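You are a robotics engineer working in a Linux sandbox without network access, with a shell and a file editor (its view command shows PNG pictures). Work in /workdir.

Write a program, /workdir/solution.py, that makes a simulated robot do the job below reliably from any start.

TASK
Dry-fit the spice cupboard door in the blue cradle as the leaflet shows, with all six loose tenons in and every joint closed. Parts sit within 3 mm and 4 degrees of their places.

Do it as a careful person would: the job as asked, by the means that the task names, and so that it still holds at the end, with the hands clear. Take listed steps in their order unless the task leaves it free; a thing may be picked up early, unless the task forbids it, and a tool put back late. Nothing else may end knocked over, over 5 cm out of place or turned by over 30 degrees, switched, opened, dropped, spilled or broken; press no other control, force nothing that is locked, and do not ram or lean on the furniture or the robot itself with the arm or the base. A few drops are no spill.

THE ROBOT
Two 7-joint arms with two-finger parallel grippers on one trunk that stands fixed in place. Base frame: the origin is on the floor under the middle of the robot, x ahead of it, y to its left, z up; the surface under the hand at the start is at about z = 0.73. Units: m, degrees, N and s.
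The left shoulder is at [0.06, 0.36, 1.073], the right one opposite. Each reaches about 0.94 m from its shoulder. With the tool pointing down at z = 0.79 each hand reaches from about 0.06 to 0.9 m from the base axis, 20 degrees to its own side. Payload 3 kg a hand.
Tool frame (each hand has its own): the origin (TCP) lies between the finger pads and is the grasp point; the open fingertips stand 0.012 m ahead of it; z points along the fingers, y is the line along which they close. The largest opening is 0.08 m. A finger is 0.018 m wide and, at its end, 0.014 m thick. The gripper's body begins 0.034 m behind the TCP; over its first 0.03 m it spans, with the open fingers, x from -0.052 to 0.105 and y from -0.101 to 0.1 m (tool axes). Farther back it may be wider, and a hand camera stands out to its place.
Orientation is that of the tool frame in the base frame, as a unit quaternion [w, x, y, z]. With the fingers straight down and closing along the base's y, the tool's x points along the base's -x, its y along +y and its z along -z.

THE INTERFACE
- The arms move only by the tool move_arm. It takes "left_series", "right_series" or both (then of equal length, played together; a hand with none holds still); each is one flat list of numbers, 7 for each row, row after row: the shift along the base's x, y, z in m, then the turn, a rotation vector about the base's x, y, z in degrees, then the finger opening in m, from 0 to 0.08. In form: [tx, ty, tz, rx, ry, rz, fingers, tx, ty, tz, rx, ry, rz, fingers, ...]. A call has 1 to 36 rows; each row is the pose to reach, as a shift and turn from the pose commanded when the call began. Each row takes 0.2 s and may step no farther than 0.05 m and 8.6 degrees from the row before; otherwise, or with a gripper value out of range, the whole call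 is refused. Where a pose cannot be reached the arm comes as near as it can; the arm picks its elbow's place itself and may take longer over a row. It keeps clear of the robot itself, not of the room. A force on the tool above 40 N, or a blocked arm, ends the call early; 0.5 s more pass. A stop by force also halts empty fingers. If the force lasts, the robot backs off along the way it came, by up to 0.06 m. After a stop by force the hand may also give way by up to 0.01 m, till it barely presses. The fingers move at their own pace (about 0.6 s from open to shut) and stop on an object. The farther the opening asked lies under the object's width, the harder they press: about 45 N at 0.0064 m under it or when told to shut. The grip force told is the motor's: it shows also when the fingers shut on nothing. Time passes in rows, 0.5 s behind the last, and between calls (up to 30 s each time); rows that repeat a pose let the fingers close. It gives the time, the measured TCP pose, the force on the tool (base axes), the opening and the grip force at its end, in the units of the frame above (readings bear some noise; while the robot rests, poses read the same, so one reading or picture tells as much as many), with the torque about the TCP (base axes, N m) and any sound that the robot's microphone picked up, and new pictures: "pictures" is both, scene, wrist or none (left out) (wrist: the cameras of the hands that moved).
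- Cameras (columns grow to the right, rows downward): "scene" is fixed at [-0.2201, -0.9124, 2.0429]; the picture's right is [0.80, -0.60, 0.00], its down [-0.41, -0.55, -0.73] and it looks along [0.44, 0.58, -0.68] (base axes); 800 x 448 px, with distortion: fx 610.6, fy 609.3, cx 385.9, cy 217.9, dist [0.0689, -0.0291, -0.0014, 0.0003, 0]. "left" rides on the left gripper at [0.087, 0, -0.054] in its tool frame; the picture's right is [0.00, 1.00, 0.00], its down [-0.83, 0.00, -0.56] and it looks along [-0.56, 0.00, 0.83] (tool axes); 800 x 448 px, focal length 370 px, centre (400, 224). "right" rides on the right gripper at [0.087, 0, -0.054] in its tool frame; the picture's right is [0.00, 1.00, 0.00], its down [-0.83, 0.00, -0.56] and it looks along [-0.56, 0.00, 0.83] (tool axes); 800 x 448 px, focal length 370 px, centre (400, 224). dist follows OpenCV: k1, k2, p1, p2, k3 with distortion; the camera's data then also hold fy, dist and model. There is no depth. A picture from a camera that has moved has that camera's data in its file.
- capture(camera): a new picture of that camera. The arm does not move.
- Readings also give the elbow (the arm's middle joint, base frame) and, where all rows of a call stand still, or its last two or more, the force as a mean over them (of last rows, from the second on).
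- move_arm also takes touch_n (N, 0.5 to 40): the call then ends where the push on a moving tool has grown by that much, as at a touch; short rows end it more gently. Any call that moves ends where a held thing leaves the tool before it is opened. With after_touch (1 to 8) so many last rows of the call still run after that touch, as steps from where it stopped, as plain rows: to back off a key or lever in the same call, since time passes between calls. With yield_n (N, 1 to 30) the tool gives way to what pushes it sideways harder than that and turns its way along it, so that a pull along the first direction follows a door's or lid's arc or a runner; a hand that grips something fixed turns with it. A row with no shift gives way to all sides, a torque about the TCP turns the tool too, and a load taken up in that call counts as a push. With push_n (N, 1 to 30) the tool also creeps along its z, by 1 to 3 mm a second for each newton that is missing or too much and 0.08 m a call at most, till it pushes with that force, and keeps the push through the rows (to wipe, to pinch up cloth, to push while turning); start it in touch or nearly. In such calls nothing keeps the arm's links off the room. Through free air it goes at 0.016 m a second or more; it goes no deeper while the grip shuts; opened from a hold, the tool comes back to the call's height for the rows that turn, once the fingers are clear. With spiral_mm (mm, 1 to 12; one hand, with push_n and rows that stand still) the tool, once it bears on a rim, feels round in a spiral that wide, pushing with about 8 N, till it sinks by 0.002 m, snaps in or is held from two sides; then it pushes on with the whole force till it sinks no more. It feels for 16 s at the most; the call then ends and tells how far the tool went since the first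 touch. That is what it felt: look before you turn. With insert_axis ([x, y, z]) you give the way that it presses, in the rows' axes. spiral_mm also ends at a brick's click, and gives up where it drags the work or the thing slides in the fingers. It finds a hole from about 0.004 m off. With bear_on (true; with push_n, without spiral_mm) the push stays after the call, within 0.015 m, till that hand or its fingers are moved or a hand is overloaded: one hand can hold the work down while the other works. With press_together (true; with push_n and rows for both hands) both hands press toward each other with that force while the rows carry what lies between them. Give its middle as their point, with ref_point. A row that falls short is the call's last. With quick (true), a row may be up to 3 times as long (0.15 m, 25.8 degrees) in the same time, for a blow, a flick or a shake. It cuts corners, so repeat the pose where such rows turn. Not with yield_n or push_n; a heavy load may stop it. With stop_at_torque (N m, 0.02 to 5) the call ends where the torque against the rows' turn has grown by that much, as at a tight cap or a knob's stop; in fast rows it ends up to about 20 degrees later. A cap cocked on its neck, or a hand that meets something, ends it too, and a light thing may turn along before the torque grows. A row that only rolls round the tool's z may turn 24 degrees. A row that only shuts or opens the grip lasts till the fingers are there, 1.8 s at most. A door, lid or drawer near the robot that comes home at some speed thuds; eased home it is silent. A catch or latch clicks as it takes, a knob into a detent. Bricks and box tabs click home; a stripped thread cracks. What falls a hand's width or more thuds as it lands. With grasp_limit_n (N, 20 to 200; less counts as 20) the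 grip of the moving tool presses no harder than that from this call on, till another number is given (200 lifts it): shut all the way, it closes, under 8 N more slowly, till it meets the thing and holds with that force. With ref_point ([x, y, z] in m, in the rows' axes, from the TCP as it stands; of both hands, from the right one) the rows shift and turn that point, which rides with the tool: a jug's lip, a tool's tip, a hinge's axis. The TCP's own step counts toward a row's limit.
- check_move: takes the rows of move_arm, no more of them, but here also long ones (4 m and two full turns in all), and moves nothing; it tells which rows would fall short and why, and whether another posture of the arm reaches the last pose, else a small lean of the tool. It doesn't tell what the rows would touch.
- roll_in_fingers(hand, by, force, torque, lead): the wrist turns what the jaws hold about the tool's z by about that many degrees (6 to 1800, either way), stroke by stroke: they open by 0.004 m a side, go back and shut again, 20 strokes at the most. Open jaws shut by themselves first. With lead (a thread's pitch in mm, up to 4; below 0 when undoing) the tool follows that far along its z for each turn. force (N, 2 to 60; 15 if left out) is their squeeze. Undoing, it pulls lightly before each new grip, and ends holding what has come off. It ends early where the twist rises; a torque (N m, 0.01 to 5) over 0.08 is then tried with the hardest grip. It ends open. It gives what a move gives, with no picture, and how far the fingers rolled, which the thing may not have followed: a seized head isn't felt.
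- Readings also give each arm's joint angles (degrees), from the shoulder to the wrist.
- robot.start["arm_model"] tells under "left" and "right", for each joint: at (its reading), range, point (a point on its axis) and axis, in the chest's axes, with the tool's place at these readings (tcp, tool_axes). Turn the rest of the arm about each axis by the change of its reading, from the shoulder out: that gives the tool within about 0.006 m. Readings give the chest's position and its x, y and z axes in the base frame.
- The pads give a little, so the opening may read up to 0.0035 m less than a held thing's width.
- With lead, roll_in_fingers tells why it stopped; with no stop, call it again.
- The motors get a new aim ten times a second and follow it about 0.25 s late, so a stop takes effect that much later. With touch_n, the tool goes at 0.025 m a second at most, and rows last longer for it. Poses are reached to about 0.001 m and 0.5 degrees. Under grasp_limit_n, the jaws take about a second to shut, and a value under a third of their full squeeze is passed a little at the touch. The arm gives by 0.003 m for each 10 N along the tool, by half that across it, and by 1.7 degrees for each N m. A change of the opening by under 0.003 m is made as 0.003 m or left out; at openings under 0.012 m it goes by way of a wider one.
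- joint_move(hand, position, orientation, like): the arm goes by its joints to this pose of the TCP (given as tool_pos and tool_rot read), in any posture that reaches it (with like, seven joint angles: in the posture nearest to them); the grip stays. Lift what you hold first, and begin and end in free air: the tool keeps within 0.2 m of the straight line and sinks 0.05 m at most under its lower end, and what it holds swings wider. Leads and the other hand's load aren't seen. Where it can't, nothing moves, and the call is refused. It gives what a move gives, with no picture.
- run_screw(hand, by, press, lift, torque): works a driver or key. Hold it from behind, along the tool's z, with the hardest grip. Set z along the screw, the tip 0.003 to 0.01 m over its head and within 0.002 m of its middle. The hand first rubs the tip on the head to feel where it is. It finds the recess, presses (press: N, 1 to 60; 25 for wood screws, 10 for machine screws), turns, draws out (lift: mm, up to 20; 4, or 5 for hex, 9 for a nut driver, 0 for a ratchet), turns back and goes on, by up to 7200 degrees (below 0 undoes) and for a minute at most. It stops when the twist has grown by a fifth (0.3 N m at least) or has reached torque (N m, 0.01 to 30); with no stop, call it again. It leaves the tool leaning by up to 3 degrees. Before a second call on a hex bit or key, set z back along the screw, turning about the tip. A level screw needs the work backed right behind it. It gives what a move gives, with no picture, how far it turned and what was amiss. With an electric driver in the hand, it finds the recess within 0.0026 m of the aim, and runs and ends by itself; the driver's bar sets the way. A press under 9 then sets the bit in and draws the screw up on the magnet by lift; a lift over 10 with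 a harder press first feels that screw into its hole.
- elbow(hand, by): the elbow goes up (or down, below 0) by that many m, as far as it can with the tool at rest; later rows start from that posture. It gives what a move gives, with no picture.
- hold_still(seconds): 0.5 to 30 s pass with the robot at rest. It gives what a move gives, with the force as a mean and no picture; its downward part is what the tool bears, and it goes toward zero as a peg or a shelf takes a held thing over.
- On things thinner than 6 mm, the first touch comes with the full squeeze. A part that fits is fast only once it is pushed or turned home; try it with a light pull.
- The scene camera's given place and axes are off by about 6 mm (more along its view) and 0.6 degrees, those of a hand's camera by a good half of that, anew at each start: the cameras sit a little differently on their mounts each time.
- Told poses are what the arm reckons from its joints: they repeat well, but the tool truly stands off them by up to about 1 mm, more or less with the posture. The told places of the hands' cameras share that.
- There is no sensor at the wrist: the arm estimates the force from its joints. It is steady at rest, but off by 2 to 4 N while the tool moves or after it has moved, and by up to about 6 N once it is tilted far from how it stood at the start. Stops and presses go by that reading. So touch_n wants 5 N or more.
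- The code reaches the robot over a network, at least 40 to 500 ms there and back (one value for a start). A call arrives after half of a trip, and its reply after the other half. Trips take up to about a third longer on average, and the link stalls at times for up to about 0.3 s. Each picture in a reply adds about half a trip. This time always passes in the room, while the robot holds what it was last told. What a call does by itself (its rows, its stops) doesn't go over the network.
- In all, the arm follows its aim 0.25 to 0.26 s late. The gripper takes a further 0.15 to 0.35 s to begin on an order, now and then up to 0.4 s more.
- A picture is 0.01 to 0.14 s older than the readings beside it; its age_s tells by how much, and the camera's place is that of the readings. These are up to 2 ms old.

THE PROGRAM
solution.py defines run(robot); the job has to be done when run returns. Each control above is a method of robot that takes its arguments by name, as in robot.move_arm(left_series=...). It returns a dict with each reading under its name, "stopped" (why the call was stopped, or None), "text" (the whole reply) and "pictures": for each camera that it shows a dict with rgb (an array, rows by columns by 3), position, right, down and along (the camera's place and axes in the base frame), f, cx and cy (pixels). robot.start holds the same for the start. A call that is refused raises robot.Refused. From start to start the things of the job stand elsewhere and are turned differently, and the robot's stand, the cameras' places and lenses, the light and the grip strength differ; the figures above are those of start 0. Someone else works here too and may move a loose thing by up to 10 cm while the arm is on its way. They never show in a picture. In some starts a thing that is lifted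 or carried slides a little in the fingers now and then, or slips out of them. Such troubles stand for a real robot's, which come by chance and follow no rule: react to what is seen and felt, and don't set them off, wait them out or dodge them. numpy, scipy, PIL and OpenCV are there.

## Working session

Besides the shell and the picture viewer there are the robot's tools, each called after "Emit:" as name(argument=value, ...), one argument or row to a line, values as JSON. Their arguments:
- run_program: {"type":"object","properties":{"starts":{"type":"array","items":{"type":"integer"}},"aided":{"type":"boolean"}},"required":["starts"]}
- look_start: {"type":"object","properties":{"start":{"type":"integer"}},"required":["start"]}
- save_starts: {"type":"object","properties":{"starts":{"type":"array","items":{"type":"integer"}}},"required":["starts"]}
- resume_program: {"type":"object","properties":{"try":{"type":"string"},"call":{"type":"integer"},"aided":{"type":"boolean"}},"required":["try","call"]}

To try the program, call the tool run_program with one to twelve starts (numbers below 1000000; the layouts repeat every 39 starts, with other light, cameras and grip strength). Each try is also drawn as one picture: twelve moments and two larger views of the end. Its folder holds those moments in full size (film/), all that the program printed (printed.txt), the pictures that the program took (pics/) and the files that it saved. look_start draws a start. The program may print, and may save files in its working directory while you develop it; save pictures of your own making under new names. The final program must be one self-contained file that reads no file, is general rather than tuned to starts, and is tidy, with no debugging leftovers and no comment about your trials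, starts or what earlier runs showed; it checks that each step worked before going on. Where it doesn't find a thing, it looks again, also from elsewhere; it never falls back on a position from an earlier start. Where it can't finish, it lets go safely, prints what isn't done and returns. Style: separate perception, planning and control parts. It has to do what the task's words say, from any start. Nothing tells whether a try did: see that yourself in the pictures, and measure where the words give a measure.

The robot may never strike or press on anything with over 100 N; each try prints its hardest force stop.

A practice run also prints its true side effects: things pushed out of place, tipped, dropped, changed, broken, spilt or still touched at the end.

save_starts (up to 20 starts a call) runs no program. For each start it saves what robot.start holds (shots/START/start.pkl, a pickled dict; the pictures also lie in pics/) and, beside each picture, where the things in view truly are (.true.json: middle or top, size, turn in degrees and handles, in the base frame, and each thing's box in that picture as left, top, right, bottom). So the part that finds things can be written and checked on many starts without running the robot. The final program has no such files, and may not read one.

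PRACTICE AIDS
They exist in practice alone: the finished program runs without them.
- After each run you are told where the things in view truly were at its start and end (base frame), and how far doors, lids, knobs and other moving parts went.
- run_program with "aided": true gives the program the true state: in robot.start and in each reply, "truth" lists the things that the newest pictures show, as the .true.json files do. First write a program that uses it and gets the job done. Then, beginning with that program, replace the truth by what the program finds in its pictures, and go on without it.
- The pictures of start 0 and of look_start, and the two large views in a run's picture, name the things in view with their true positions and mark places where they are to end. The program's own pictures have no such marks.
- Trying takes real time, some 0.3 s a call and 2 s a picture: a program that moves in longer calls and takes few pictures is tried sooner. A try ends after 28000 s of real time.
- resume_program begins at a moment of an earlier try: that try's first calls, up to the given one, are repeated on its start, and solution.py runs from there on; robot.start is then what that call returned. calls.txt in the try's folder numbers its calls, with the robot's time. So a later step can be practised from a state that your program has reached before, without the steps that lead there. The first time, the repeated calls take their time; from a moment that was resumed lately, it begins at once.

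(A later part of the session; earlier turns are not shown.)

View /workdir/v/sc0.png

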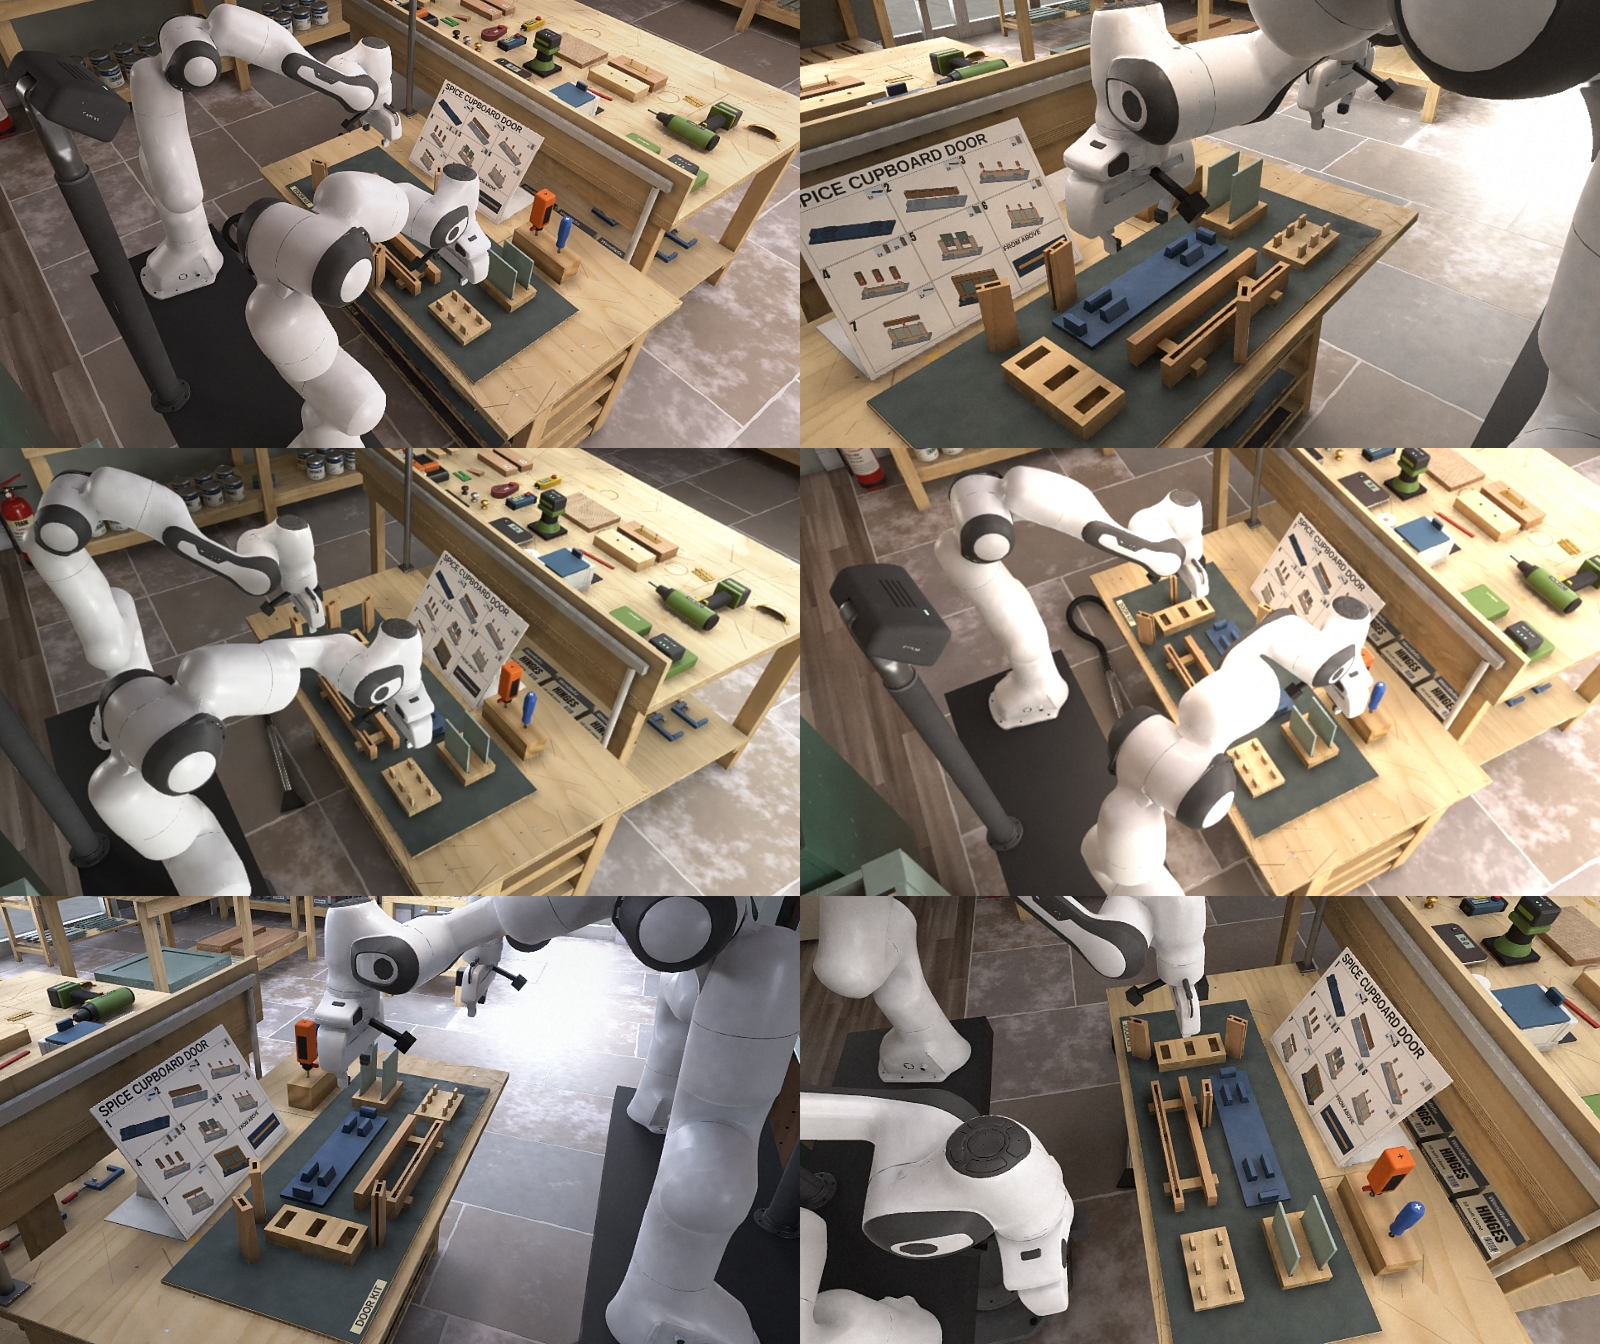

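```bash
cd /workdir; python3 -c "
import json,pickle
for s in range(39):
    d=pickle.load(open(f'shots/{s}/start.pkl','rb'))
    T={}
    for c in ['scene','left','right']:
        for t in json.load(open(f'shots/{s}/pics/000_{c}.true.json'))['things']:
            k=(t['name'],tuple(t.get('centre',t.get('top',[]))))
            if k not in T: T[k]=t
    cr=[t for t in T.values() if t['name']=='door cradle']
    c=cr[0]['centre'] if cr else [0,0,0]
    s1='S%d cr=%s yaw %s |'%(s,c,cr[0]['yaw'] if cr else None)
    for k,t in T.items():
        if 'size' not in t: s1+=' ??'+t['name']; continue
        n=t['name']
        if n in('door cradle','door kit board') or 'screw' in n: continue
        p=[round((t['centre'][i]-c[i])*1000) for i in range(2)]+[round(t['centre'][2]*1000)]
        if n=='loose tenon' and p[0] in(-180,-125) and p[1] in (-245,-292,-339) and p[2]==763 and t['tilt']==0: continue
        if n=='painted door panel' and abs(p[1]+290)<1 and p[0] in (-13,-10,47,50): continue
        if n=='grooved stile' and p==[-120,0,765] and t['tilt']==180: continue
        s1+=' %s%s y%d t%d;'%({'grooved stile':'ST','end rail':'E','twin groove rail':'T','door leaflet':'L'}.get(n,n),p,t['yaw'],t['tilt'])
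    print(s1)
"
```

```text
S0 cr=[0.685, 0.06, 0.757] yaw -90.0 | ST[-190, 0, 765] y-90 t0; E[-246, -60, 801] y-150 t0; T[-172, 361, 801] y-59 t0; E[108, 110, 801] y50 t0; L[274, 130, 863] y-88 t0;
S1 cr=[0.735, 0.06, 0.757] yaw -90.0 | ST[-190, 0, 765] y-90 t0; E[70, 265, 801] y63 t0; T[78, 132, 801] y-82 t0; E[-234, 33, 801] y-59 t0;
S2 cr=[0.735, 0.06, 0.757] yaw -90.0 | ST[-190, 0, 765] y-90 t0; E[-49, 364, 801] y-158 t0; T[60, 325, 801] y-144 t0; E[-184, 346, 801] y89 t0;
S3 cr=[0, 0, 0] yaw None | ST[445, 160, 765] y-90 t0; ST[515, 160, 765] y-90 t180; E[563, 518, 801] y-111 t0; T[412, 399, 801] y130 t0; E[747, 259, 801] y-66 t0; painted door panel[622, -130, 812] y-90 t2; painted door panel[682, -130, 812] y-90 t2; loose tenon[455, -85, 763] y-90 t0; loose tenon[455, -132, 763] y-90 t0; loose tenon[455, -179, 763] y-90 t0; loose tenon[510, -85, 763] y-90 t0; loose tenon[510, -132, 763] y-90 t0; loose tenon[510, -179, 763] y-90 t0;
S4 cr=[0.735, 0.11, 0.757] yaw -90.0 | ST[-190, 0, 765] y-90 t0; E[18, 351, 801] y-34 t0; T[-189, 225, 801] y103 t0; E[57, 248, 801] y-56 t0;
S5 cr=[0.785, -0.04, 0.757] yaw -90.0 | ST[-190, 0, 765] y-90 t0; E[-207, 299, 801] y148 t0; T[37, 254, 801] y140 t0; E[-83, 61, 801] y-97 t0; L[262, 90, 863] y-86 t0;
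S6 cr=[0.685, 0.06, 0.757] yaw -90.0 | ST[-248, -172, 761] y92 t0; E[-222, 41, 801] y-14 t0; T[-185, 183, 801] y-144 t0; E[-245, 192, 801] y-77 t0; L[266, 185, 863] y-87 t0;
S7 cr=[0.735, 0.06, 0.757] yaw -90.0 | ST[-190, 0, 765] y-90 t0; E[-227, 326, 801] y-30 t0; T[-77, 108, 801] y-90 t0; E[35, 227, 801] y-115 t0;
S8 cr=[0, 0, 0] yaw None | ST[445, 10, 765] y-90 t0; ST[515, 10, 765] y-90 t180; E[386, 260, 801] y-76 t0; T[624, 381, 801] y-148 t0; E[734, 116, 801] y-175 t0; painted door panel[622, -280, 812] y-90 t2; painted door panel[682, -280, 812] y-90 t2; loose tenon[455, -235, 763] y-90 t0; loose tenon[455, -282, 763] y-90 t0; loose tenon[455, -329, 763] y-90 t0; loose tenon[510, -235, 763] y-90 t0; loose tenon[510, -282, 763] y-90 t0; loose tenon[510, -329, 763] y-90 t0; L[894, 164, 863] y-88 t0;
S9 cr=[0.685, 0.06, 0.757] yaw -90.0 | ST[102, 65, 761] y-96 t0; E[39, 310, 801] y52 t0; T[-229, 274, 801] y-74 t0; E[-224, 188, 801] y20 t0;
S10 cr=[0.685, 0.11, 0.757] yaw -90.0 | ST[-248, -90, 761] y94 t0; E[-241, 179, 801] y-175 t0; T[13, 324, 801] y-25 t0; E[-109, 216, 801] y-8 t0;
S11 cr=[0.735, -0.04, 0.757] yaw -90.0 | ST[-239, -95, 761] y-90 t0; E[-173, 70, 801] y135 t0; T[-230, 280, 801] y-21 t0; E[76, 212, 801] y0 t0;
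S12 cr=[0.735, 0.01, 0.757] yaw -90.0 | ST[-190, 0, 765] y-90 t0; E[-218, 254, 801] y87 t0; T[87, 203, 801] y2 t0; E[-10, 337, 801] y8 t0; L[259, 138, 863] y-91 t0;
S13 cr=[0, 0, 0] yaw None | ST[270, -116, 752] y89 t0; ST[415, 60, 765] y-90 t180; E[312, 369, 801] y-95 t0; T[445, 424, 801] y-161 t0; E[344, 5, 801] y74 t0; painted door panel[522, -230, 812] y-90 t2; painted door panel[582, -230, 812] y-90 t2; loose tenon[355, -185, 763] y-90 t0; loose tenon[355, -232, 763] y-90 t0; loose tenon[355, -279, 763] y-90 t0; loose tenon[410, -185, 763] y-90 t0; loose tenon[410, -232, 763] y-90 t0; loose tenon[410, -279, 763] y-90 t0; L[787, 159, 863] y-90 t0;
S14 cr=[0.685, 0.06, 0.757] yaw -90.0 | ST[-190, 0, 765] y-90 t0; E[-1, 357, 801] y-52 t0; T[-198, 278, 801] y-29 t0; E[-241, 146, 801] y-127 t0;
S15 cr=[0.735, 0.01, 0.757] yaw -90.0 | ST[-190, -14, 765] y90 t0; E[52, 332, 801] y101 t0; T[-209, 191, 801] y160 t0; E[-229, 257, 801] y-59 t0;
S16 cr=[0.735, 0.06, 0.757] yaw -90.0 | ST[-190, 0, 765] y-90 t0; E[-239, 68, 801] y124 t0; T[34, 255, 801] y131 t0; E[-240, 250, 801] y103 t0; L[271, 89, 863] y-94 t0;
S17 cr=[0.735, 0.16, 0.757] yaw -90.0 | ST[-190, 0, 765] y-90 t0; E[-4, 344, 801] y-61 t0; T[-86, 362, 801] y-9 t0; E[-205, 267, 801] y70 t0;
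S18 cr=[0.735, 0.01, 0.757] yaw -90.0 | ST[-190, 0, 765] y-90 t0; E[90, 167, 801] y179 t0; T[117, 108, 801] y-169 t0; E[-44, 349, 801] y17 t0;
S19 cr=[0.635, 0.01, 0.757] yaw -90.0 | ST[-190, 0, 765] y-90 t0; E[-198, 212, 801] y-118 t0; T[-79, 361, 801] y130 t0; E[-125, 194, 801] y-177 t0;
S20 cr=[0, 0, 0] yaw None | ST[345, 160, 765] y-90 t0; ST[415, 160, 765] y-90 t180; E[300, 259, 801] y-95 t0; T[640, 188, 801] y31 t0; E[302, 454, 801] y159 t0; painted door panel[522, -130, 812] y-90 t2; painted door panel[582, -130, 812] y-90 t2; loose tenon[355, -85, 763] y-90 t0; loose tenon[355, -132, 763] y-90 t0; loose tenon[355, -179, 763] y-90 t0; loose tenon[410, -85, 763] y-90 t0; loose tenon[410, -132, 763] y-90 t0; loose tenon[410, -179, 763] y-90 t0; ??way bar (green end pushed in: it drives in; red: o
S21 cr=[0.585, 0.11, 0.757] yaw -90.0 | ST[-190, 0, 765] y-90 t0; E[-34, 348, 801] y81 t0; T[106, 77, 801] y-31 t0; E[-248, 206, 801] y-81 t0;
S22 cr=[0.685, 0.16, 0.757] yaw -90.0 | ST[-190, 0, 765] y-90 t0; E[-27, 356, 801] y-159 t0; T[-232, 228, 801] y-103 t0; E[88, 100, 801] y132 t0;
S23 cr=[0, 0, 0] yaw None | ST[505, 182, 761] y89 t0; ST[615, 110, 765] y-90 t180; E[510, 381, 801] y-14 t0; T[810, 378, 801] y116 t0; E[701, 461, 801] y-154 t0; painted door panel[722, -180, 812] y-90 t2; painted door panel[782, -180, 812] y-90 t2; loose tenon[555, -135, 763] y-90 t0; loose tenon[555, -182, 763] y-90 t0; loose tenon[555, -229, 763] y-90 t0; loose tenon[610, -135, 763] y-90 t0; loose tenon[610, -182, 763] y-90 t0; loose tenon[610, -229, 763] y-90 t0;
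S24 cr=[0.635, -0.04, 0.757] yaw -90.0 | ST[-190, 0, 765] y-90 t0; E[58, 287, 801] y57 t0; T[111, 115, 801] y-41 t0; E[-225, 248, 801] y-128 t0; L[260, 129, 863] y-90 t0;
S25 cr=[0.735, 0.01, 0.757] yaw -90.0 | ST[-190, 0, 765] y-90 t0; E[-220, 305, 801] y23 t0; T[105, 120, 801] y-111 t0; E[94, 201, 801] y-159 t0;
S26 cr=[0.685, 0.16, 0.757] yaw -90.0 | ST[-190, 0, 765] y-90 t0; E[-108, 338, 801] y-45 t0; T[-205, 285, 801] y-60 t0; E[-143, 204, 801] y160 t0;
S27 cr=[0, 0, 0] yaw None | ST[545, -40, 765] y-90 t0; ST[615, -40, 765] y-90 t180; E[772, 263, 801] y54 t0; T[728, 329, 801] y58 t0; E[824, 210, 801] y-178 t0; painted door panel[722, -330, 812] y-90 t2; painted door panel[782, -330, 812] y-90 t2; loose tenon[555, -285, 763] y-90 t0; loose tenon[555, -332, 763] y-90 t0; loose tenon[555, -379, 763] y-90 t0; loose tenon[610, -285, 763] y-90 t0; loose tenon[610, -332, 763] y-90 t0; loose tenon[610, -379, 763] y-90 t0;
S28 cr=[0, 0, 0] yaw None | ST[322, 100, 752] y90 t0; ST[465, 110, 765] y-90 t180; E[628, 425, 801] y26 t0; T[683, 296, 801] y-174 t0; E[391, 413, 801] y97 t0; painted door panel[572, -180, 812] y-90 t2; painted door panel[632, -180, 812] y-90 t2; loose tenon[405, -135, 763] y-90 t0; loose tenon[405, -182, 763] y-90 t0; loose tenon[405, -229, 763] y-90 t0; loose tenon[460, -135, 763] y-90 t0; loose tenon[460, -182, 763] y-90 t0; loose tenon[460, -229, 763] y-90 t0; L[830, 201, 863] y-90 t0;
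S29 cr=[0.735, 0.11, 0.757] yaw -90.0 | ST[-190, 0, 765] y-90 t0; E[-65, 337, 801] y-98 t0; T[-232, 247, 801] y-110 t0; E[108, 159, 801] y-19 t0;
S30 cr=[0.685, 0.16, 0.757] yaw -90.0 | ST[-190, 0, 765] y-90 t0; E[-189, 356, 801] y111 t0; T[-64, 358, 801] y-168 t0; E[123, 60, 801] y161 t0;
S31 cr=[0.735, 0.11, 0.757] yaw -90.0 | ST[-190, 0, 765] y-90 t0; E[40, 260, 801] y-16 t0; T[113, 135, 801] y-109 t0; E[-165, 356, 801] y124 t0;
S32 cr=[0.535, 0.16, 0.757] yaw -90.0 | ST[-190, 0, 765] y-90 t0; E[31, 259, 801] y-62 t0; T[-240, 75, 801] y130 t0; E[-233, 155, 801] y116 t0;
S33 cr=[0.735, 0.06, 0.757] yaw -90.0 | ST[-190, 0, 765] y-90 t0; E[81, 230, 801] y101 t0; T[-203, 236, 801] y-54 t0; E[9, 363, 801] y43 t0;
S34 cr=[0.785, -0.04, 0.757] yaw -90.0 | ST[-190, 0, 765] y-90 t0; E[-104, 199, 801] y0 t0; T[-176, 365, 801] y-49 t0; E[-76, 333, 801] y26 t0;
S35 cr=[0.685, 0.11, 0.757] yaw -90.0 | ST[-190, 0, 765] y-90 t0; E[54, 222, 801] y-44 t0; T[-201, 252, 801] y166 t0; E[-34, 347, 801] y-74 t0;
S36 cr=[0.585, 0.11, 0.757] yaw -90.0 | ST[-190, 0, 765] y-90 t0; E[31, 342, 801] y46 t0; T[96, 98, 801] y58 t0; E[-125, 362, 801] y-109 t0;
S37 cr=[0.685, 0.11, 0.757] yaw -90.0 | ST[-190, 0, 765] y-90 t0; E[-214, 312, 801] y116 t0; T[-164, 205, 801] y6 t0; E[7, 365, 801] y-13 t0;
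S38 cr=[0.735, 0.11, 0.757] yaw -90.0 | ST[-190, 0, 765] y-90 t0; E[53, 295, 801] y-39 t0; T[-176, 362, 801] y118 t0; E[-55, 352, 801] y-90 t0;
```

Emit:
look_start(
  start=13,
)

```text
clock: 0.0
left_tool_pos: [0.6537, 0.2185, 1.0495]
left_tool_rot: [0.0, 0.0, 1.0, 0.0]
left_contact_force: [0.0, 0.0, 0.0]
left_torque: [0.0, 0.0, 0.0]
left_finger_gap: 0.0801
left_finger_force: 0.0
left_joint angles: [9.0, 11.8, 4.7, 106.5, -1.1, 61.8, 14.2]
left_elbow: [0.2022, 0.331, 1.365]
right_tool_pos: [0.5347, -0.3681, 0.9861]
right_tool_rot: [0.0, 0.0, 1.0, 0.0]
right_contact_force: [0.0, 0.0, 0.0]
right_torque: [0.0, 0.0, 0.0]
right_finger_gap: 0.0801
right_finger_force: 0.0
right_joint angles: [-1.7, -5.8, 0.7, 139.0, 0.1, 46.8, -1.0]
right_elbow: [0.1101, -0.3599, 1.396]
chest position: [0.0001, 0.0001, 1.0729]
chest axes: [[1.0, 0.0004, 0.0], [-0.0004, 1.0, 0.0], [0.0, 0.0, 1.0]]
pictures: runs/003_start13/pics/000_scene.png, runs/003_start13/pics/000_right.png, runs/003_start13/pics/000_left.png
```

```bash
cd /workdir; python3 -c "
import cv2,numpy as np
for k in range(4):
    ims=[cv2.imread(f'shots/{s}/pics/000_{c}.png') for s in range(k*3,k*3+3) for c in ('left','right')]
    ims=[cv2.rotate(i,cv2.ROTATE_180) for i in ims]
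    m=np.vstack([np.hstack(ims[i*2:i*2+2]) for i in range(3)])
    cv2.imwrite(f'v/h{k}.png',m)
"
```

```text
(no output)
```

View /workdir/v/h2.png

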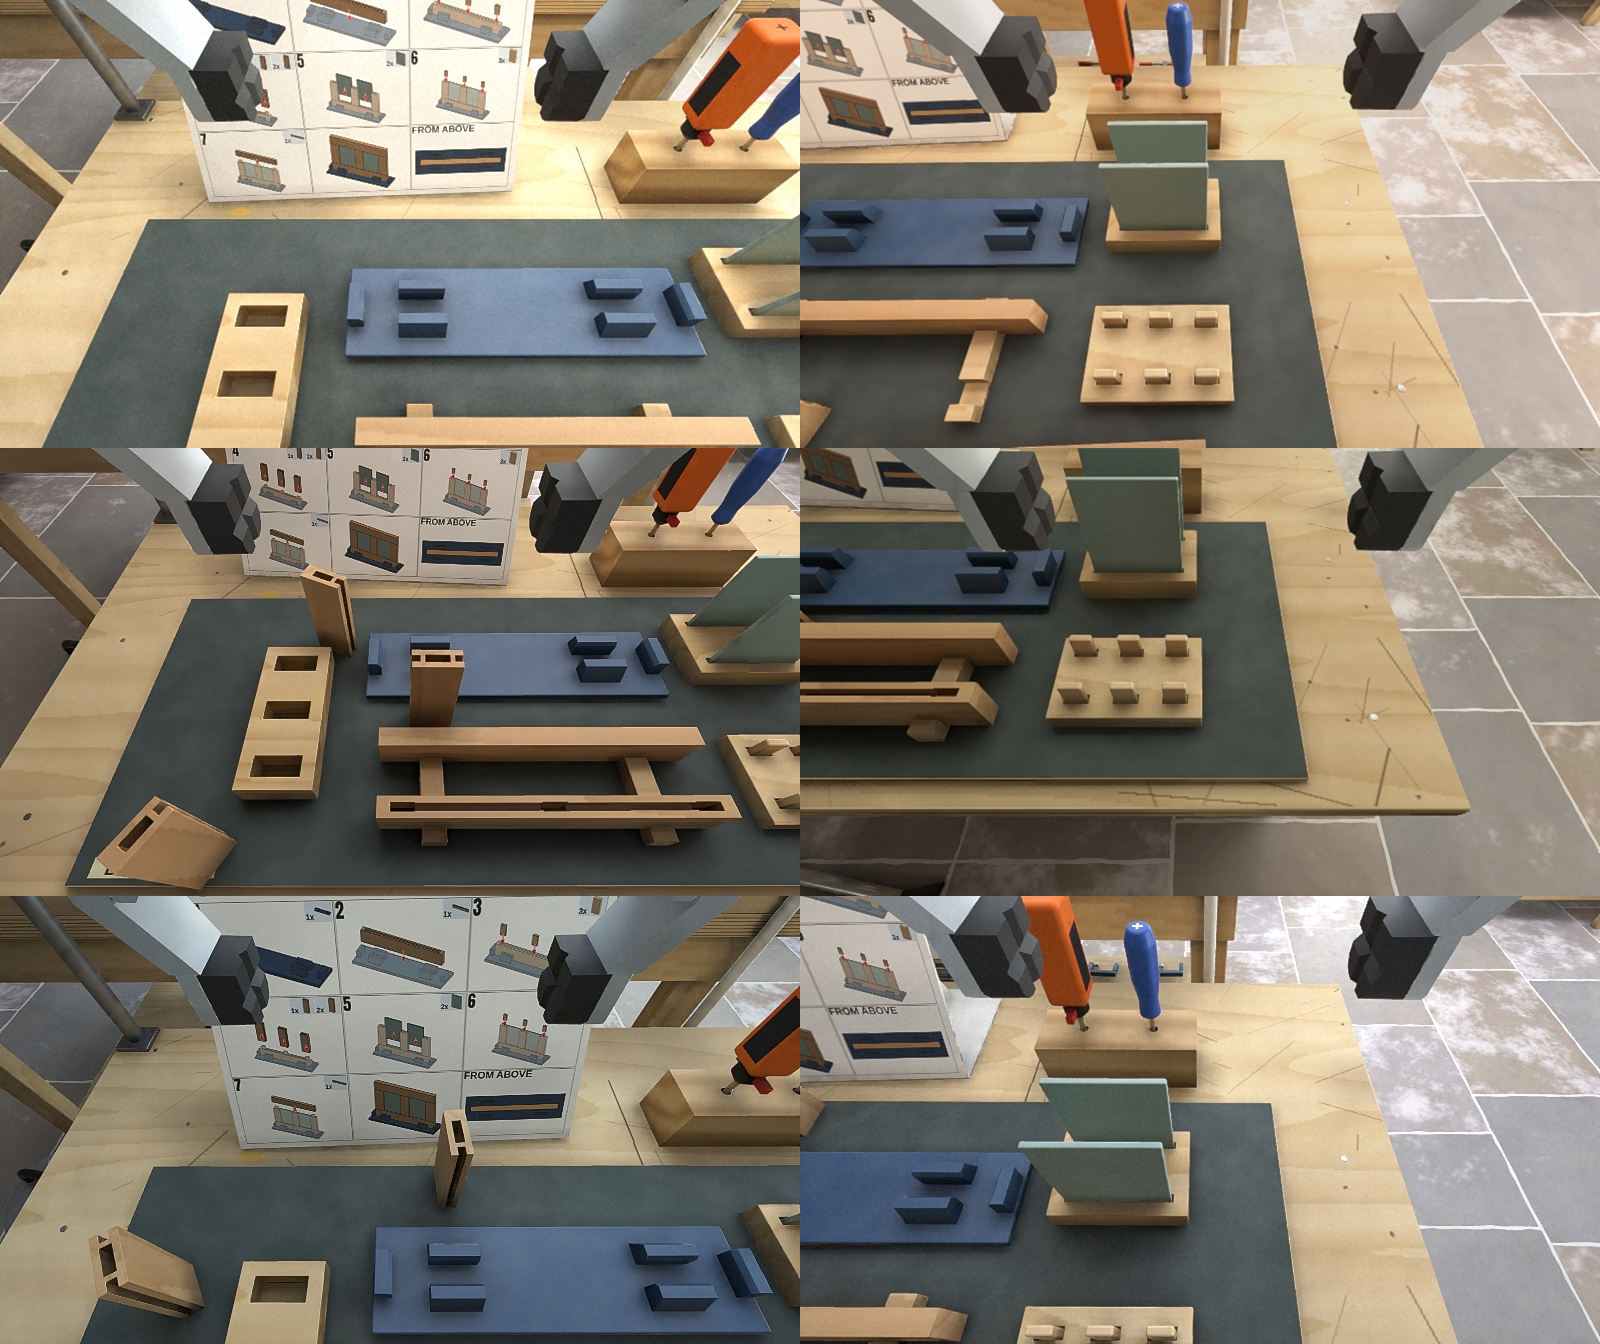

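```bash
cd /workdir; cat > solution.py <<'EOF'
import numpy as np, pickle, os, sys, time
from scipy.spatial.transform import Rotation as Rot
def q2R(q): return Rot.from_quat([q[1],q[2],q[3],q[0]]).as_matrix()
DOWN=np.diag([-1.,1,-1])
def ori(yaw=0,pitch=0):
    return Rot.from_euler('z',yaw,degrees=True).as_matrix()@Rot.from_euler('y',pitch,degrees=True).as_matrix()@DOWN
class Arm:
    def __init__(s,robot,h):
        s.r=robot;s.h=h;s.last=robot.start;s.g=0.08
        s.p=np.array(s.last[h+'_tool_pos']);s.R=q2R(s.last[h+'_tool_rot'])
    def go(s,p,R,pic='wrist',g=None):
        if g is not None: s.g=g
        p=np.array(p,float)
        d=p-s.p; rv=Rot.from_matrix(R@s.R.T).as_rotvec(degrees=True)
        n=int(max(1,np.ceil(np.linalg.norm(d)/0.04),np.ceil(np.linalg.norm(rv)/8)))
        rows=[]
        for k in list(range(1,n+1))+[n]:
            rows+=list(d*k/n)+list(rv*k/n)+[s.g]
        kw={s.h+'_series':[float(x) for x in rows]}
        if pic: kw['pictures']=pic
        t=time.time()
        s.last=s.r.move_arm(**kw)
        s.p=p;s.R=R
        e=np.array(s.last[s.h+'_tool_pos'])-p
        print(s.h,p,'err',np.round(e*1000,2),np.round(Rot.from_matrix(q2R(s.last[s.h+'_tool_rot'])@R.T).as_rotvec(degrees=True),2),s.last['stopped'],s.last['clock'],s.last[s.h+'_joint angles'],round(time.time()-t,1))
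        return s.last
def run(robot):
    print(os.getcwd(),os.listdir('.'),sys.version,os.cpu_count(),os.path.exists('/workdir/shots'))
    L=Arm(robot,'left');Rr=Arm(robot,'right')
    out=[]
    def look(a,target,dist,yaw,pitch):
        R=ori(yaw,pitch)
        al=R@np.array([-0.5628,0,0.8266]); cam=np.array(target)-al*dist
        p=cam-R@np.array([0.087,0,-0.054])
        r=a.go(p,R); out.append({k:v for k,v in r.items()})
    L.go([0.55,0.25,1.05],ori(0),pic=None)
    look(L,[0.95,0.19,0.90],0.36,0,-25)
    print(L.last['text'])
    look(L,[0.95,0.28,0.93],0.24,0,-25)
    look(L,[0.95,0.10,0.93],0.24,0,-25)
    L.go([0.6,0.2,1.05],ori(0),pic=None)
    look(L,[0.685,0.19,0.76],0.25,0,0)
    look(L,[0.685,0.19,0.76],0.22,0,30)
    look(L,[0.685,0.19,0.76],0.22,-90,0)
    look(L,[0.495,0.17,0.787],0.22,-90,0)
    look(L,[0.495,0.17,0.787],0.2,-90,30)
    look(L,[0.495,0.17,0.787],0.2,0,30)
    L.go([0.5,0.3,1.05],ori(0),pic=None)
    look(L,[0.513,0.421,0.864],0.15,-59,30)
    look(L,[0.513,0.421,0.864],0.15,31,0)
    look(L,[0.513,0.421,0.864],0.15,-59,0)
    L.go([0.5,0.45,1.05],ori(0),pic=None)
    look(Rr,[0.53,-0.232,0.775],0.2,0,0)
    look(Rr,[0.53,-0.232,0.775],0.17,0,30)
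    look(Rr,[0.53,-0.232,0.775],0.2,90,0)
    Rr.go([0.6,-0.25,1.05],ori(0),pic=None)
    look(Rr,[0.70,-0.232,0.85],0.25,0,0)
    look(Rr,[0.70,-0.232,0.85],0.25,90,0)
    look(Rr,[0.685,-0.07,0.76],0.28,90,30)
    pickle.dump(out,open('explore.pkl','wb'))
EOF
```

```text
(no output)
```

Emit:
run_program(
  starts=[0],
  aided=true,
)

```text
start 0: the program ran to its end; ended at 53 s after 23 calls; force stops 0; side effects: none; picture: runs/004_start0/film.png
truly, at the start (base frame, m): grooved stile middle [0.495, 0.06, 0.765], turned -90.0 degrees; grooved stile middle [0.565, 0.06, 0.765], turned -90.0 degrees; end rail middle [0.439, 0.0, 0.801], turned -150.0 degrees; twin groove rail middle [0.513, 0.421, 0.801], turned -59.0 degrees; end rail middle [0.793, 0.17, 0.801], turned 50.0 degrees; painted door panel middle [0.672, -0.23, 0.812], turned -90.0 degrees; painted door panel middle [0.732, -0.23, 0.812], turned -90.0 degrees; loose tenon middle [0.505, -0.185, 0.763], turned -90.0 degrees; loose tenon middle [0.505, -0.232, 0.763], turned -90.0 degrees; loose tenon middle [0.505, -0.279, 0.763], turned -90.0 degrees; loose tenon middle [0.56, -0.185, 0.763], turned -90.0 degrees; loose tenon middle [0.56, -0.232, 0.763], turned -90.0 degrees; loose tenon middle [0.56, -0.279, 0.763], turned -90.0 degrees; door cradle middle [0.685, 0.06, 0.757], turned -90.0 degrees; door kit board middle [0.625, 0.06, 0.75], turned -90.0 degrees; door leaflet middle [0.959, 0.19, 0.863], turned -88.0 degrees
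truly, at the end (base frame, m): grooved stile middle [0.495, 0.06, 0.765], turned -90.0 degrees; grooved stile middle [0.565, 0.06, 0.765], turned -90.0 degrees; end rail middle [0.439, 0.0, 0.801], turned -150.0 degrees; twin groove rail middle [0.513, 0.421, 0.801], turned -59.0 degrees; end rail middle [0.793, 0.17, 0.801], turned 50.0 degrees; painted door panel middle [0.672, -0.23, 0.812], turned -90.0 degrees; painted door panel middle [0.732, -0.23, 0.812], turned -90.0 degrees; loose tenon middle [0.505, -0.185, 0.763], turned -90.0 degrees; loose tenon middle [0.505, -0.232, 0.763], turned -90.0 degrees; loose tenon middle [0.505, -0.279, 0.763], turned -90.0 degrees; loose tenon middle [0.56, -0.185, 0.763], turned -90.0 degrees; loose tenon middle [0.56, -0.232, 0.763], turned -90.0 degrees; loose tenon middle [0.56, -0.279, 0.763], turned -90.0 degrees; door cradle middle [0.685, 0.06, 0.757], turned -90.0 degrees; door kit board middle [0.625, 0.06, 0.75], turned -90.0 degrees; electric cross screwdriver middle [0.879, -0.167, 0.889], turned -90.0 degrees
truly, parts that move: way bar (green end pushed in: it drives in; red: o slides from -5 (shut) to 5 (open) mm: 5 at the start, 5 to 5 on the way, 5 at the end
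.11 0.   0.  ] None 9.2 [9.6, 3.7, 7.1, 117.1, -0.6, 59.2, 17.0] 1.8
left [0.6313  0.19    0.91265] err [ 0.    0.1  -0.25] [0.23 0.11 0.  ] None 10.8 [10.3, 19.9, 6.5, 116.8, -3.4, 43.5, 18.9] 1.5
left [0.71704241 0.19       0.88913108] err [-0.24 -0.2  -0.03] [ 0.05  0.02 -0.25] None 12.7 [9.1, 59.1, 6.9, 51.0, 0.9, 99.2, 13.9] 1.6
left [0.685    0.226816 0.887852] err [0.3  0.28 0.65] [-0.    0.16 -0.16] None 15.9 [-7.3, 30.4, 20.9, 106.5, -14.6, 45.9, -68.9] 2.7
left [0.495    0.206816 0.914852] err [-0.2  -0.52  0.45] [ 0.   -0.16 -0.  ] None 17.8 [-9.2, 0.4, 28.6, 144.5, -0.4, 35.1, -70.3] 1.6
left [0.495      0.13647561 0.89618595] err [ 0.3  -0.38  0.21] [-0.08  0.23  0.06] None 19.4 [5.5, 17.2, 30.1, 125.4, -36.2, 64.4, -30.9] 1.7
left [0.52852439 0.17       0.89618595] err [ 0.18 -0.2   0.21] [-0.03  0.27 -0.11] None 22.7 [-1.9, 24.2, 22.1, 112.7, 1.4, 73.1, 20.0] 2.6
left [0.5  0.3  1.05] err [-0.6  0.2  0. ] [ 0.11 -0.11  0.11] None 24.7 [-9.0, -17.1, 16.1, 139.8, 5.5, 56.7, 3.5] 1.3
left [0.53217453 0.38908822 0.92332312] err [ 0.43 -0.09  0.18] [0.16 0.12 0.09] None 27.3 [-9.2, 10.1, 14.0, 128.6, -29.6, 64.1, -35.5] 2.7
left [0.51521149 0.4223288  0.93399   ] err [0.29 0.17 0.51] [0.22 0.06 0.1 ] None 30.6 [-14.7, -2.4, 6.9, 144.2, 0.1, 38.2, 23.3] 2.6
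left [0.5143288  0.41878851 0.93399   ] err [-0.53 -0.59  0.01] [ 0.1  -0.06  0.02] None 33.8 [-11.4, -2.7, 4.1, 144.7, 0.3, 37.9, -66.5] 2.8
left [0.5  0.45 1.05] err [ 0.  -0.2  0.5] [-0.11 -0.23 -0.34] None 36.2 [-20.7, -15.8, 8.8, 138.9, 3.1, 56.6, -14.2] 1.6
right [ 0.50444 -0.232    0.88632] err [-0.74 -0.8   0.48] [0. 0. 0.] None 37.6 [7.9, 4.5, 8.0, 144.8, -1.2, 30.8, 16.9] 1.9
right [ 0.56574736 -0.232       0.85426825] err [-0.55 -0.1  -0.17] [-0.02  0.13  0.36] None 39.3 [5.5, 29.8, 7.2, 108.4, 2.8, 71.5, 10.9] 1.7
right [ 0.53    -0.25756  0.88632] err [-0.5  -0.64 -0.62] [-0.   -0.16  0.  ] None 42.5 [-5.8, 7.4, 17.7, 141.4, -4.3, 31.5, -74.7] 2.7
right [ 0.6  -0.25  1.05] err [ 0.4 -0.3  0.3] [ 0.11  0.   -0.11] None 45.8 [-2.9, 1.9, 14.4, 119.5, -0.5, 58.7, 11.9] 2.1
right [ 0.6463  -0.232    1.00265] err [-0.5  -0.6  -0.45] [0.   0.11 0.  ] None 47.0 [-1.4, 13.2, 14.5, 112.4, -3.9, 55.0, 15.0] 1.4
right [ 0.7     -0.2857   1.00265] err [ 0.1  -0.3  -0.25] [-0.16  0.    0.08] None 50.2 [-12.8, 21.5, 21.8, 101.5, -9.3, 58.8, -77.7] 2.6
right [ 0.685      -0.04240354  0.94896648] err [-0.6  -0.3  -0.17] [ 0.1  -0.1  -0.06] None 52.6 [23.6, 47.1, 16.1, 66.9, -35.4, 87.9, -45.4] 2.4
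```

```bash
cd /workdir; ls -R runs/004_start0 | head -90; head -c 2500 runs/004_start0/printed.txt; cat runs/004_start0/calls.txt | head -5; ls
```

```text
runs/004_start0:
calls.txt
explore.pkl
film
film.png
pics
printed.txt
solution.py

runs/004_start0/film:
00_0s.png
01_7s.png
02_13s.png
03_13s.png
04_18s.png
05_25s.png
06_31s.png
07_36s.png
08_43s.png
09_43s.png
10_50s.png
11_53s.png

runs/004_start0/pics:
000_left.json
000_left.png
000_right.json
000_right.png
000_scene.json
000_scene.png
002_left.json
002_left.png
003_left.json
003_left.png
004_left.json
004_left.png
007_left.json
007_left.png
008_left.json
008_left.png
010_left.json
010_left.png
011_left.json
011_left.png
013_left.json
013_left.png
014_left.json
014_left.png
017_left.json
017_left.png
018_left.json
018_left.png
020_left.json
020_left.png
023_right.json
023_right.png
024_right.json
024_right.png
025_right.json
025_right.png
028_right.json
028_right.png
029_right.json
029_right.png
031_right.json
031_right.png
/workdir/runs/004_start0 ['.link', 'solution.py', 'printed.txt', 'pics'] 3.13.15 (main, Aug  5 2026, 12:25:43) [GCC 15.3.0] 2 True
left [0.55 0.25 1.05] err [-0.5 -0.1 -0.1] [ 0.   -0.11  0.11] None 1.2 [6.4, -6.5, 6.2, 129.4, 0.8, 57.0, 12.1] 0.8
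left [0.7422839  0.19       1.07189677] err [ 0.22 -0.8  -0.1 ] [ 0.09 -0.18  0.14] None 3.3 [9.3, 16.3, 5.9, 104.9, -13.9, 35.1, 24.4] 2.9
clock: 3.3
left_tool_pos: [0.7425, 0.1892, 1.0718]
left_tool_rot: [0.218, -0.001, 0.976, 0.001]
left_contact_force: [0.8, 2.0, 0.3]
left_torque: [-0.16, 0.12, -0.2]
left_finger_gap: 0.0801
left_finger_force: 0.0
left_joint angles: [9.3, 16.3, 5.9, 104.9, -13.9, 35.1, 24.4]
left_elbow: [0.2239, 0.3241, 1.353]
right_tool_pos: [0.466, -0.2416, 0.9982]
right_tool_rot: [0.0, 0.0, 1.0, 0.0]
right_contact_force: [-0.5, 1.5, -0.2]
right_torque: [-0.07, -0.03, 0.07]
right_finger_gap: 0.0801
right_finger_force: 0.1
right_joint angles: [8.8, -15.9, 7.5, 147.6, 2.7, 48.2, 14.1]
right_elbow: [0.0499, -0.3509, 1.3989]
left joints allow a turn about the tool's z of: [250.0, -100.0]
chest position: [-0.0002, 0.0, 1.0729]
chest axes: [[1.0, -0.0001, 0.0], [0.0001, 1.0, 0.0], [0.0, 0.0, 1.0]]
left [0.84541266 0.28       1.04054024] err [-0.71  0.   -0.44] [0.11 0.04 0.02] None 5.0 [1.8, 33.5, 5.5, 83.5, -8.9, 38.6, 11.5] 1.5
left [0.84541266 0.1        1.04054024] err [ 0.19  0.   -0.24] [0.11 0.04 0.02] None 7.0 [17.4, 42.9, 3.3, 67.1, -14.3, 47.1, 27.0] 1.9
left [0.6  0.2  1.05] err [-0.5 -0.4  0.6] [0.11 0.   0.  ] None 9.2 [9.6, 3.7, 7.1, 117.1, -0.6, 59.2, 17.0] 1.8
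left [0.6313  0.19    0.91265] err [ 0.    0.1  -0.25] [0.23 0.11 0.  ] None 10.8 [10.3, 19.9, 6.5, 116.8, -3.4, 43.5, 18.9] 1.5
left [0.71704241 0.19       0.88913108] err [-0.24 -0.2  -0.03] [ 0.05  0.02 -0.25] None 12.7 [9.1, 59.1, 6.9, 51.0, 0.9, 99.2, 13.9] 1.6
left [0.685    0.226816 0.887852] err [0.3  0.28 0.65] [-0.    0.16 -0.16] None 15.9 [-7.3, 30.4, 20.9, 106.5, -14.6, 45.9, -68.9] 2.7
left [0.495    0.206816 0.914852] err [-0.2  -0.52  0.45] [ 0.   -0.16 -0.  ] None 17.8 [-9.2, 0.4, 28.6, 144.5, -0.4, 35.1, -70.3] 1.6
left [0.495      0.13647561 0.89618595] err [ 0.3  -0.38  0.21] [-0.08  0.23  0.06] None 19.4 [5.5, 17.2, 30.1, 125.4, -36.2, 64.4, -30.9] 1.7
left [0.52852439 0.17       0.89618595] err [ 0.18 -0.2   0.21] [-0.03  0.27 -0.11] None 22.7 [-1.9, 24.2, 22.1, 112.7, 1.4, 73.1, 20.0] 2.6
left [0.5  0.3  1.05] err [-0.6  0.2  0. ] [ 0.11 -0.11  0.11] None 24.7 [-9.0, -17.1, 16.1, 139.8, 5.5, 56.7, 3.5] 1.1 1.2 s move_arm
2 3.3 s move_arm
3 5.0 s move_arm
4 7.0 s move_arm
5 9.2 s move_arm
all.txt
pics
runs
shots
solution.py
start0
v
```

```bash
cd /workdir; cat > mont.py <<'EOF'
import cv2,sys,numpy as np
def mont(files,out,cols=2,rot=True,scale=1):
    ims=[cv2.imread(f) if isinstance(f,str) else f for f in files]
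    if rot: ims=[cv2.rotate(i,cv2.ROTATE_180) for i in ims]
    if scale!=1: ims=[cv2.resize(i,None,fx=scale,fy=scale,interpolation=cv2.INTER_CUBIC if scale>1 else cv2.INTER_AREA) for i in ims]
    for i,f in zip(ims,files):
        if isinstance(f,str): cv2.putText(i,f.split('/')[-1],(4,14),0,0.5,(0,255,255),1)
    while len(ims)%cols: ims.append(np.zeros_like(ims[0]))
    cv2.imwrite(out,np.vstack([np.hstack(ims[i:i+cols]) for i in range(0,len(ims),cols)]))
if __name__=='__main__':
    mont(sys.argv[4:],sys.argv[1],int(sys.argv[2]),True,float(sys.argv[3]))
EOF
P=runs/004_start0/pics
python3 mont.py v/a.png 1 2 $P/003_left.png $P/004_left.png
python3 mont.py v/b.png 2 1 $P/007_left.png $P/008_left.png $P/010_left.png $P/011_left.png $P/013_left.png $P/014_left.png
python3 mont.py v/c.png 2 1 $P/017_left.png $P/018_left.png $P/020_left.png $P/023_right.png $P/024_right.png $P/025_right.png $P/028_right.png $P/029_right.png 
```

```text
(no output)
```

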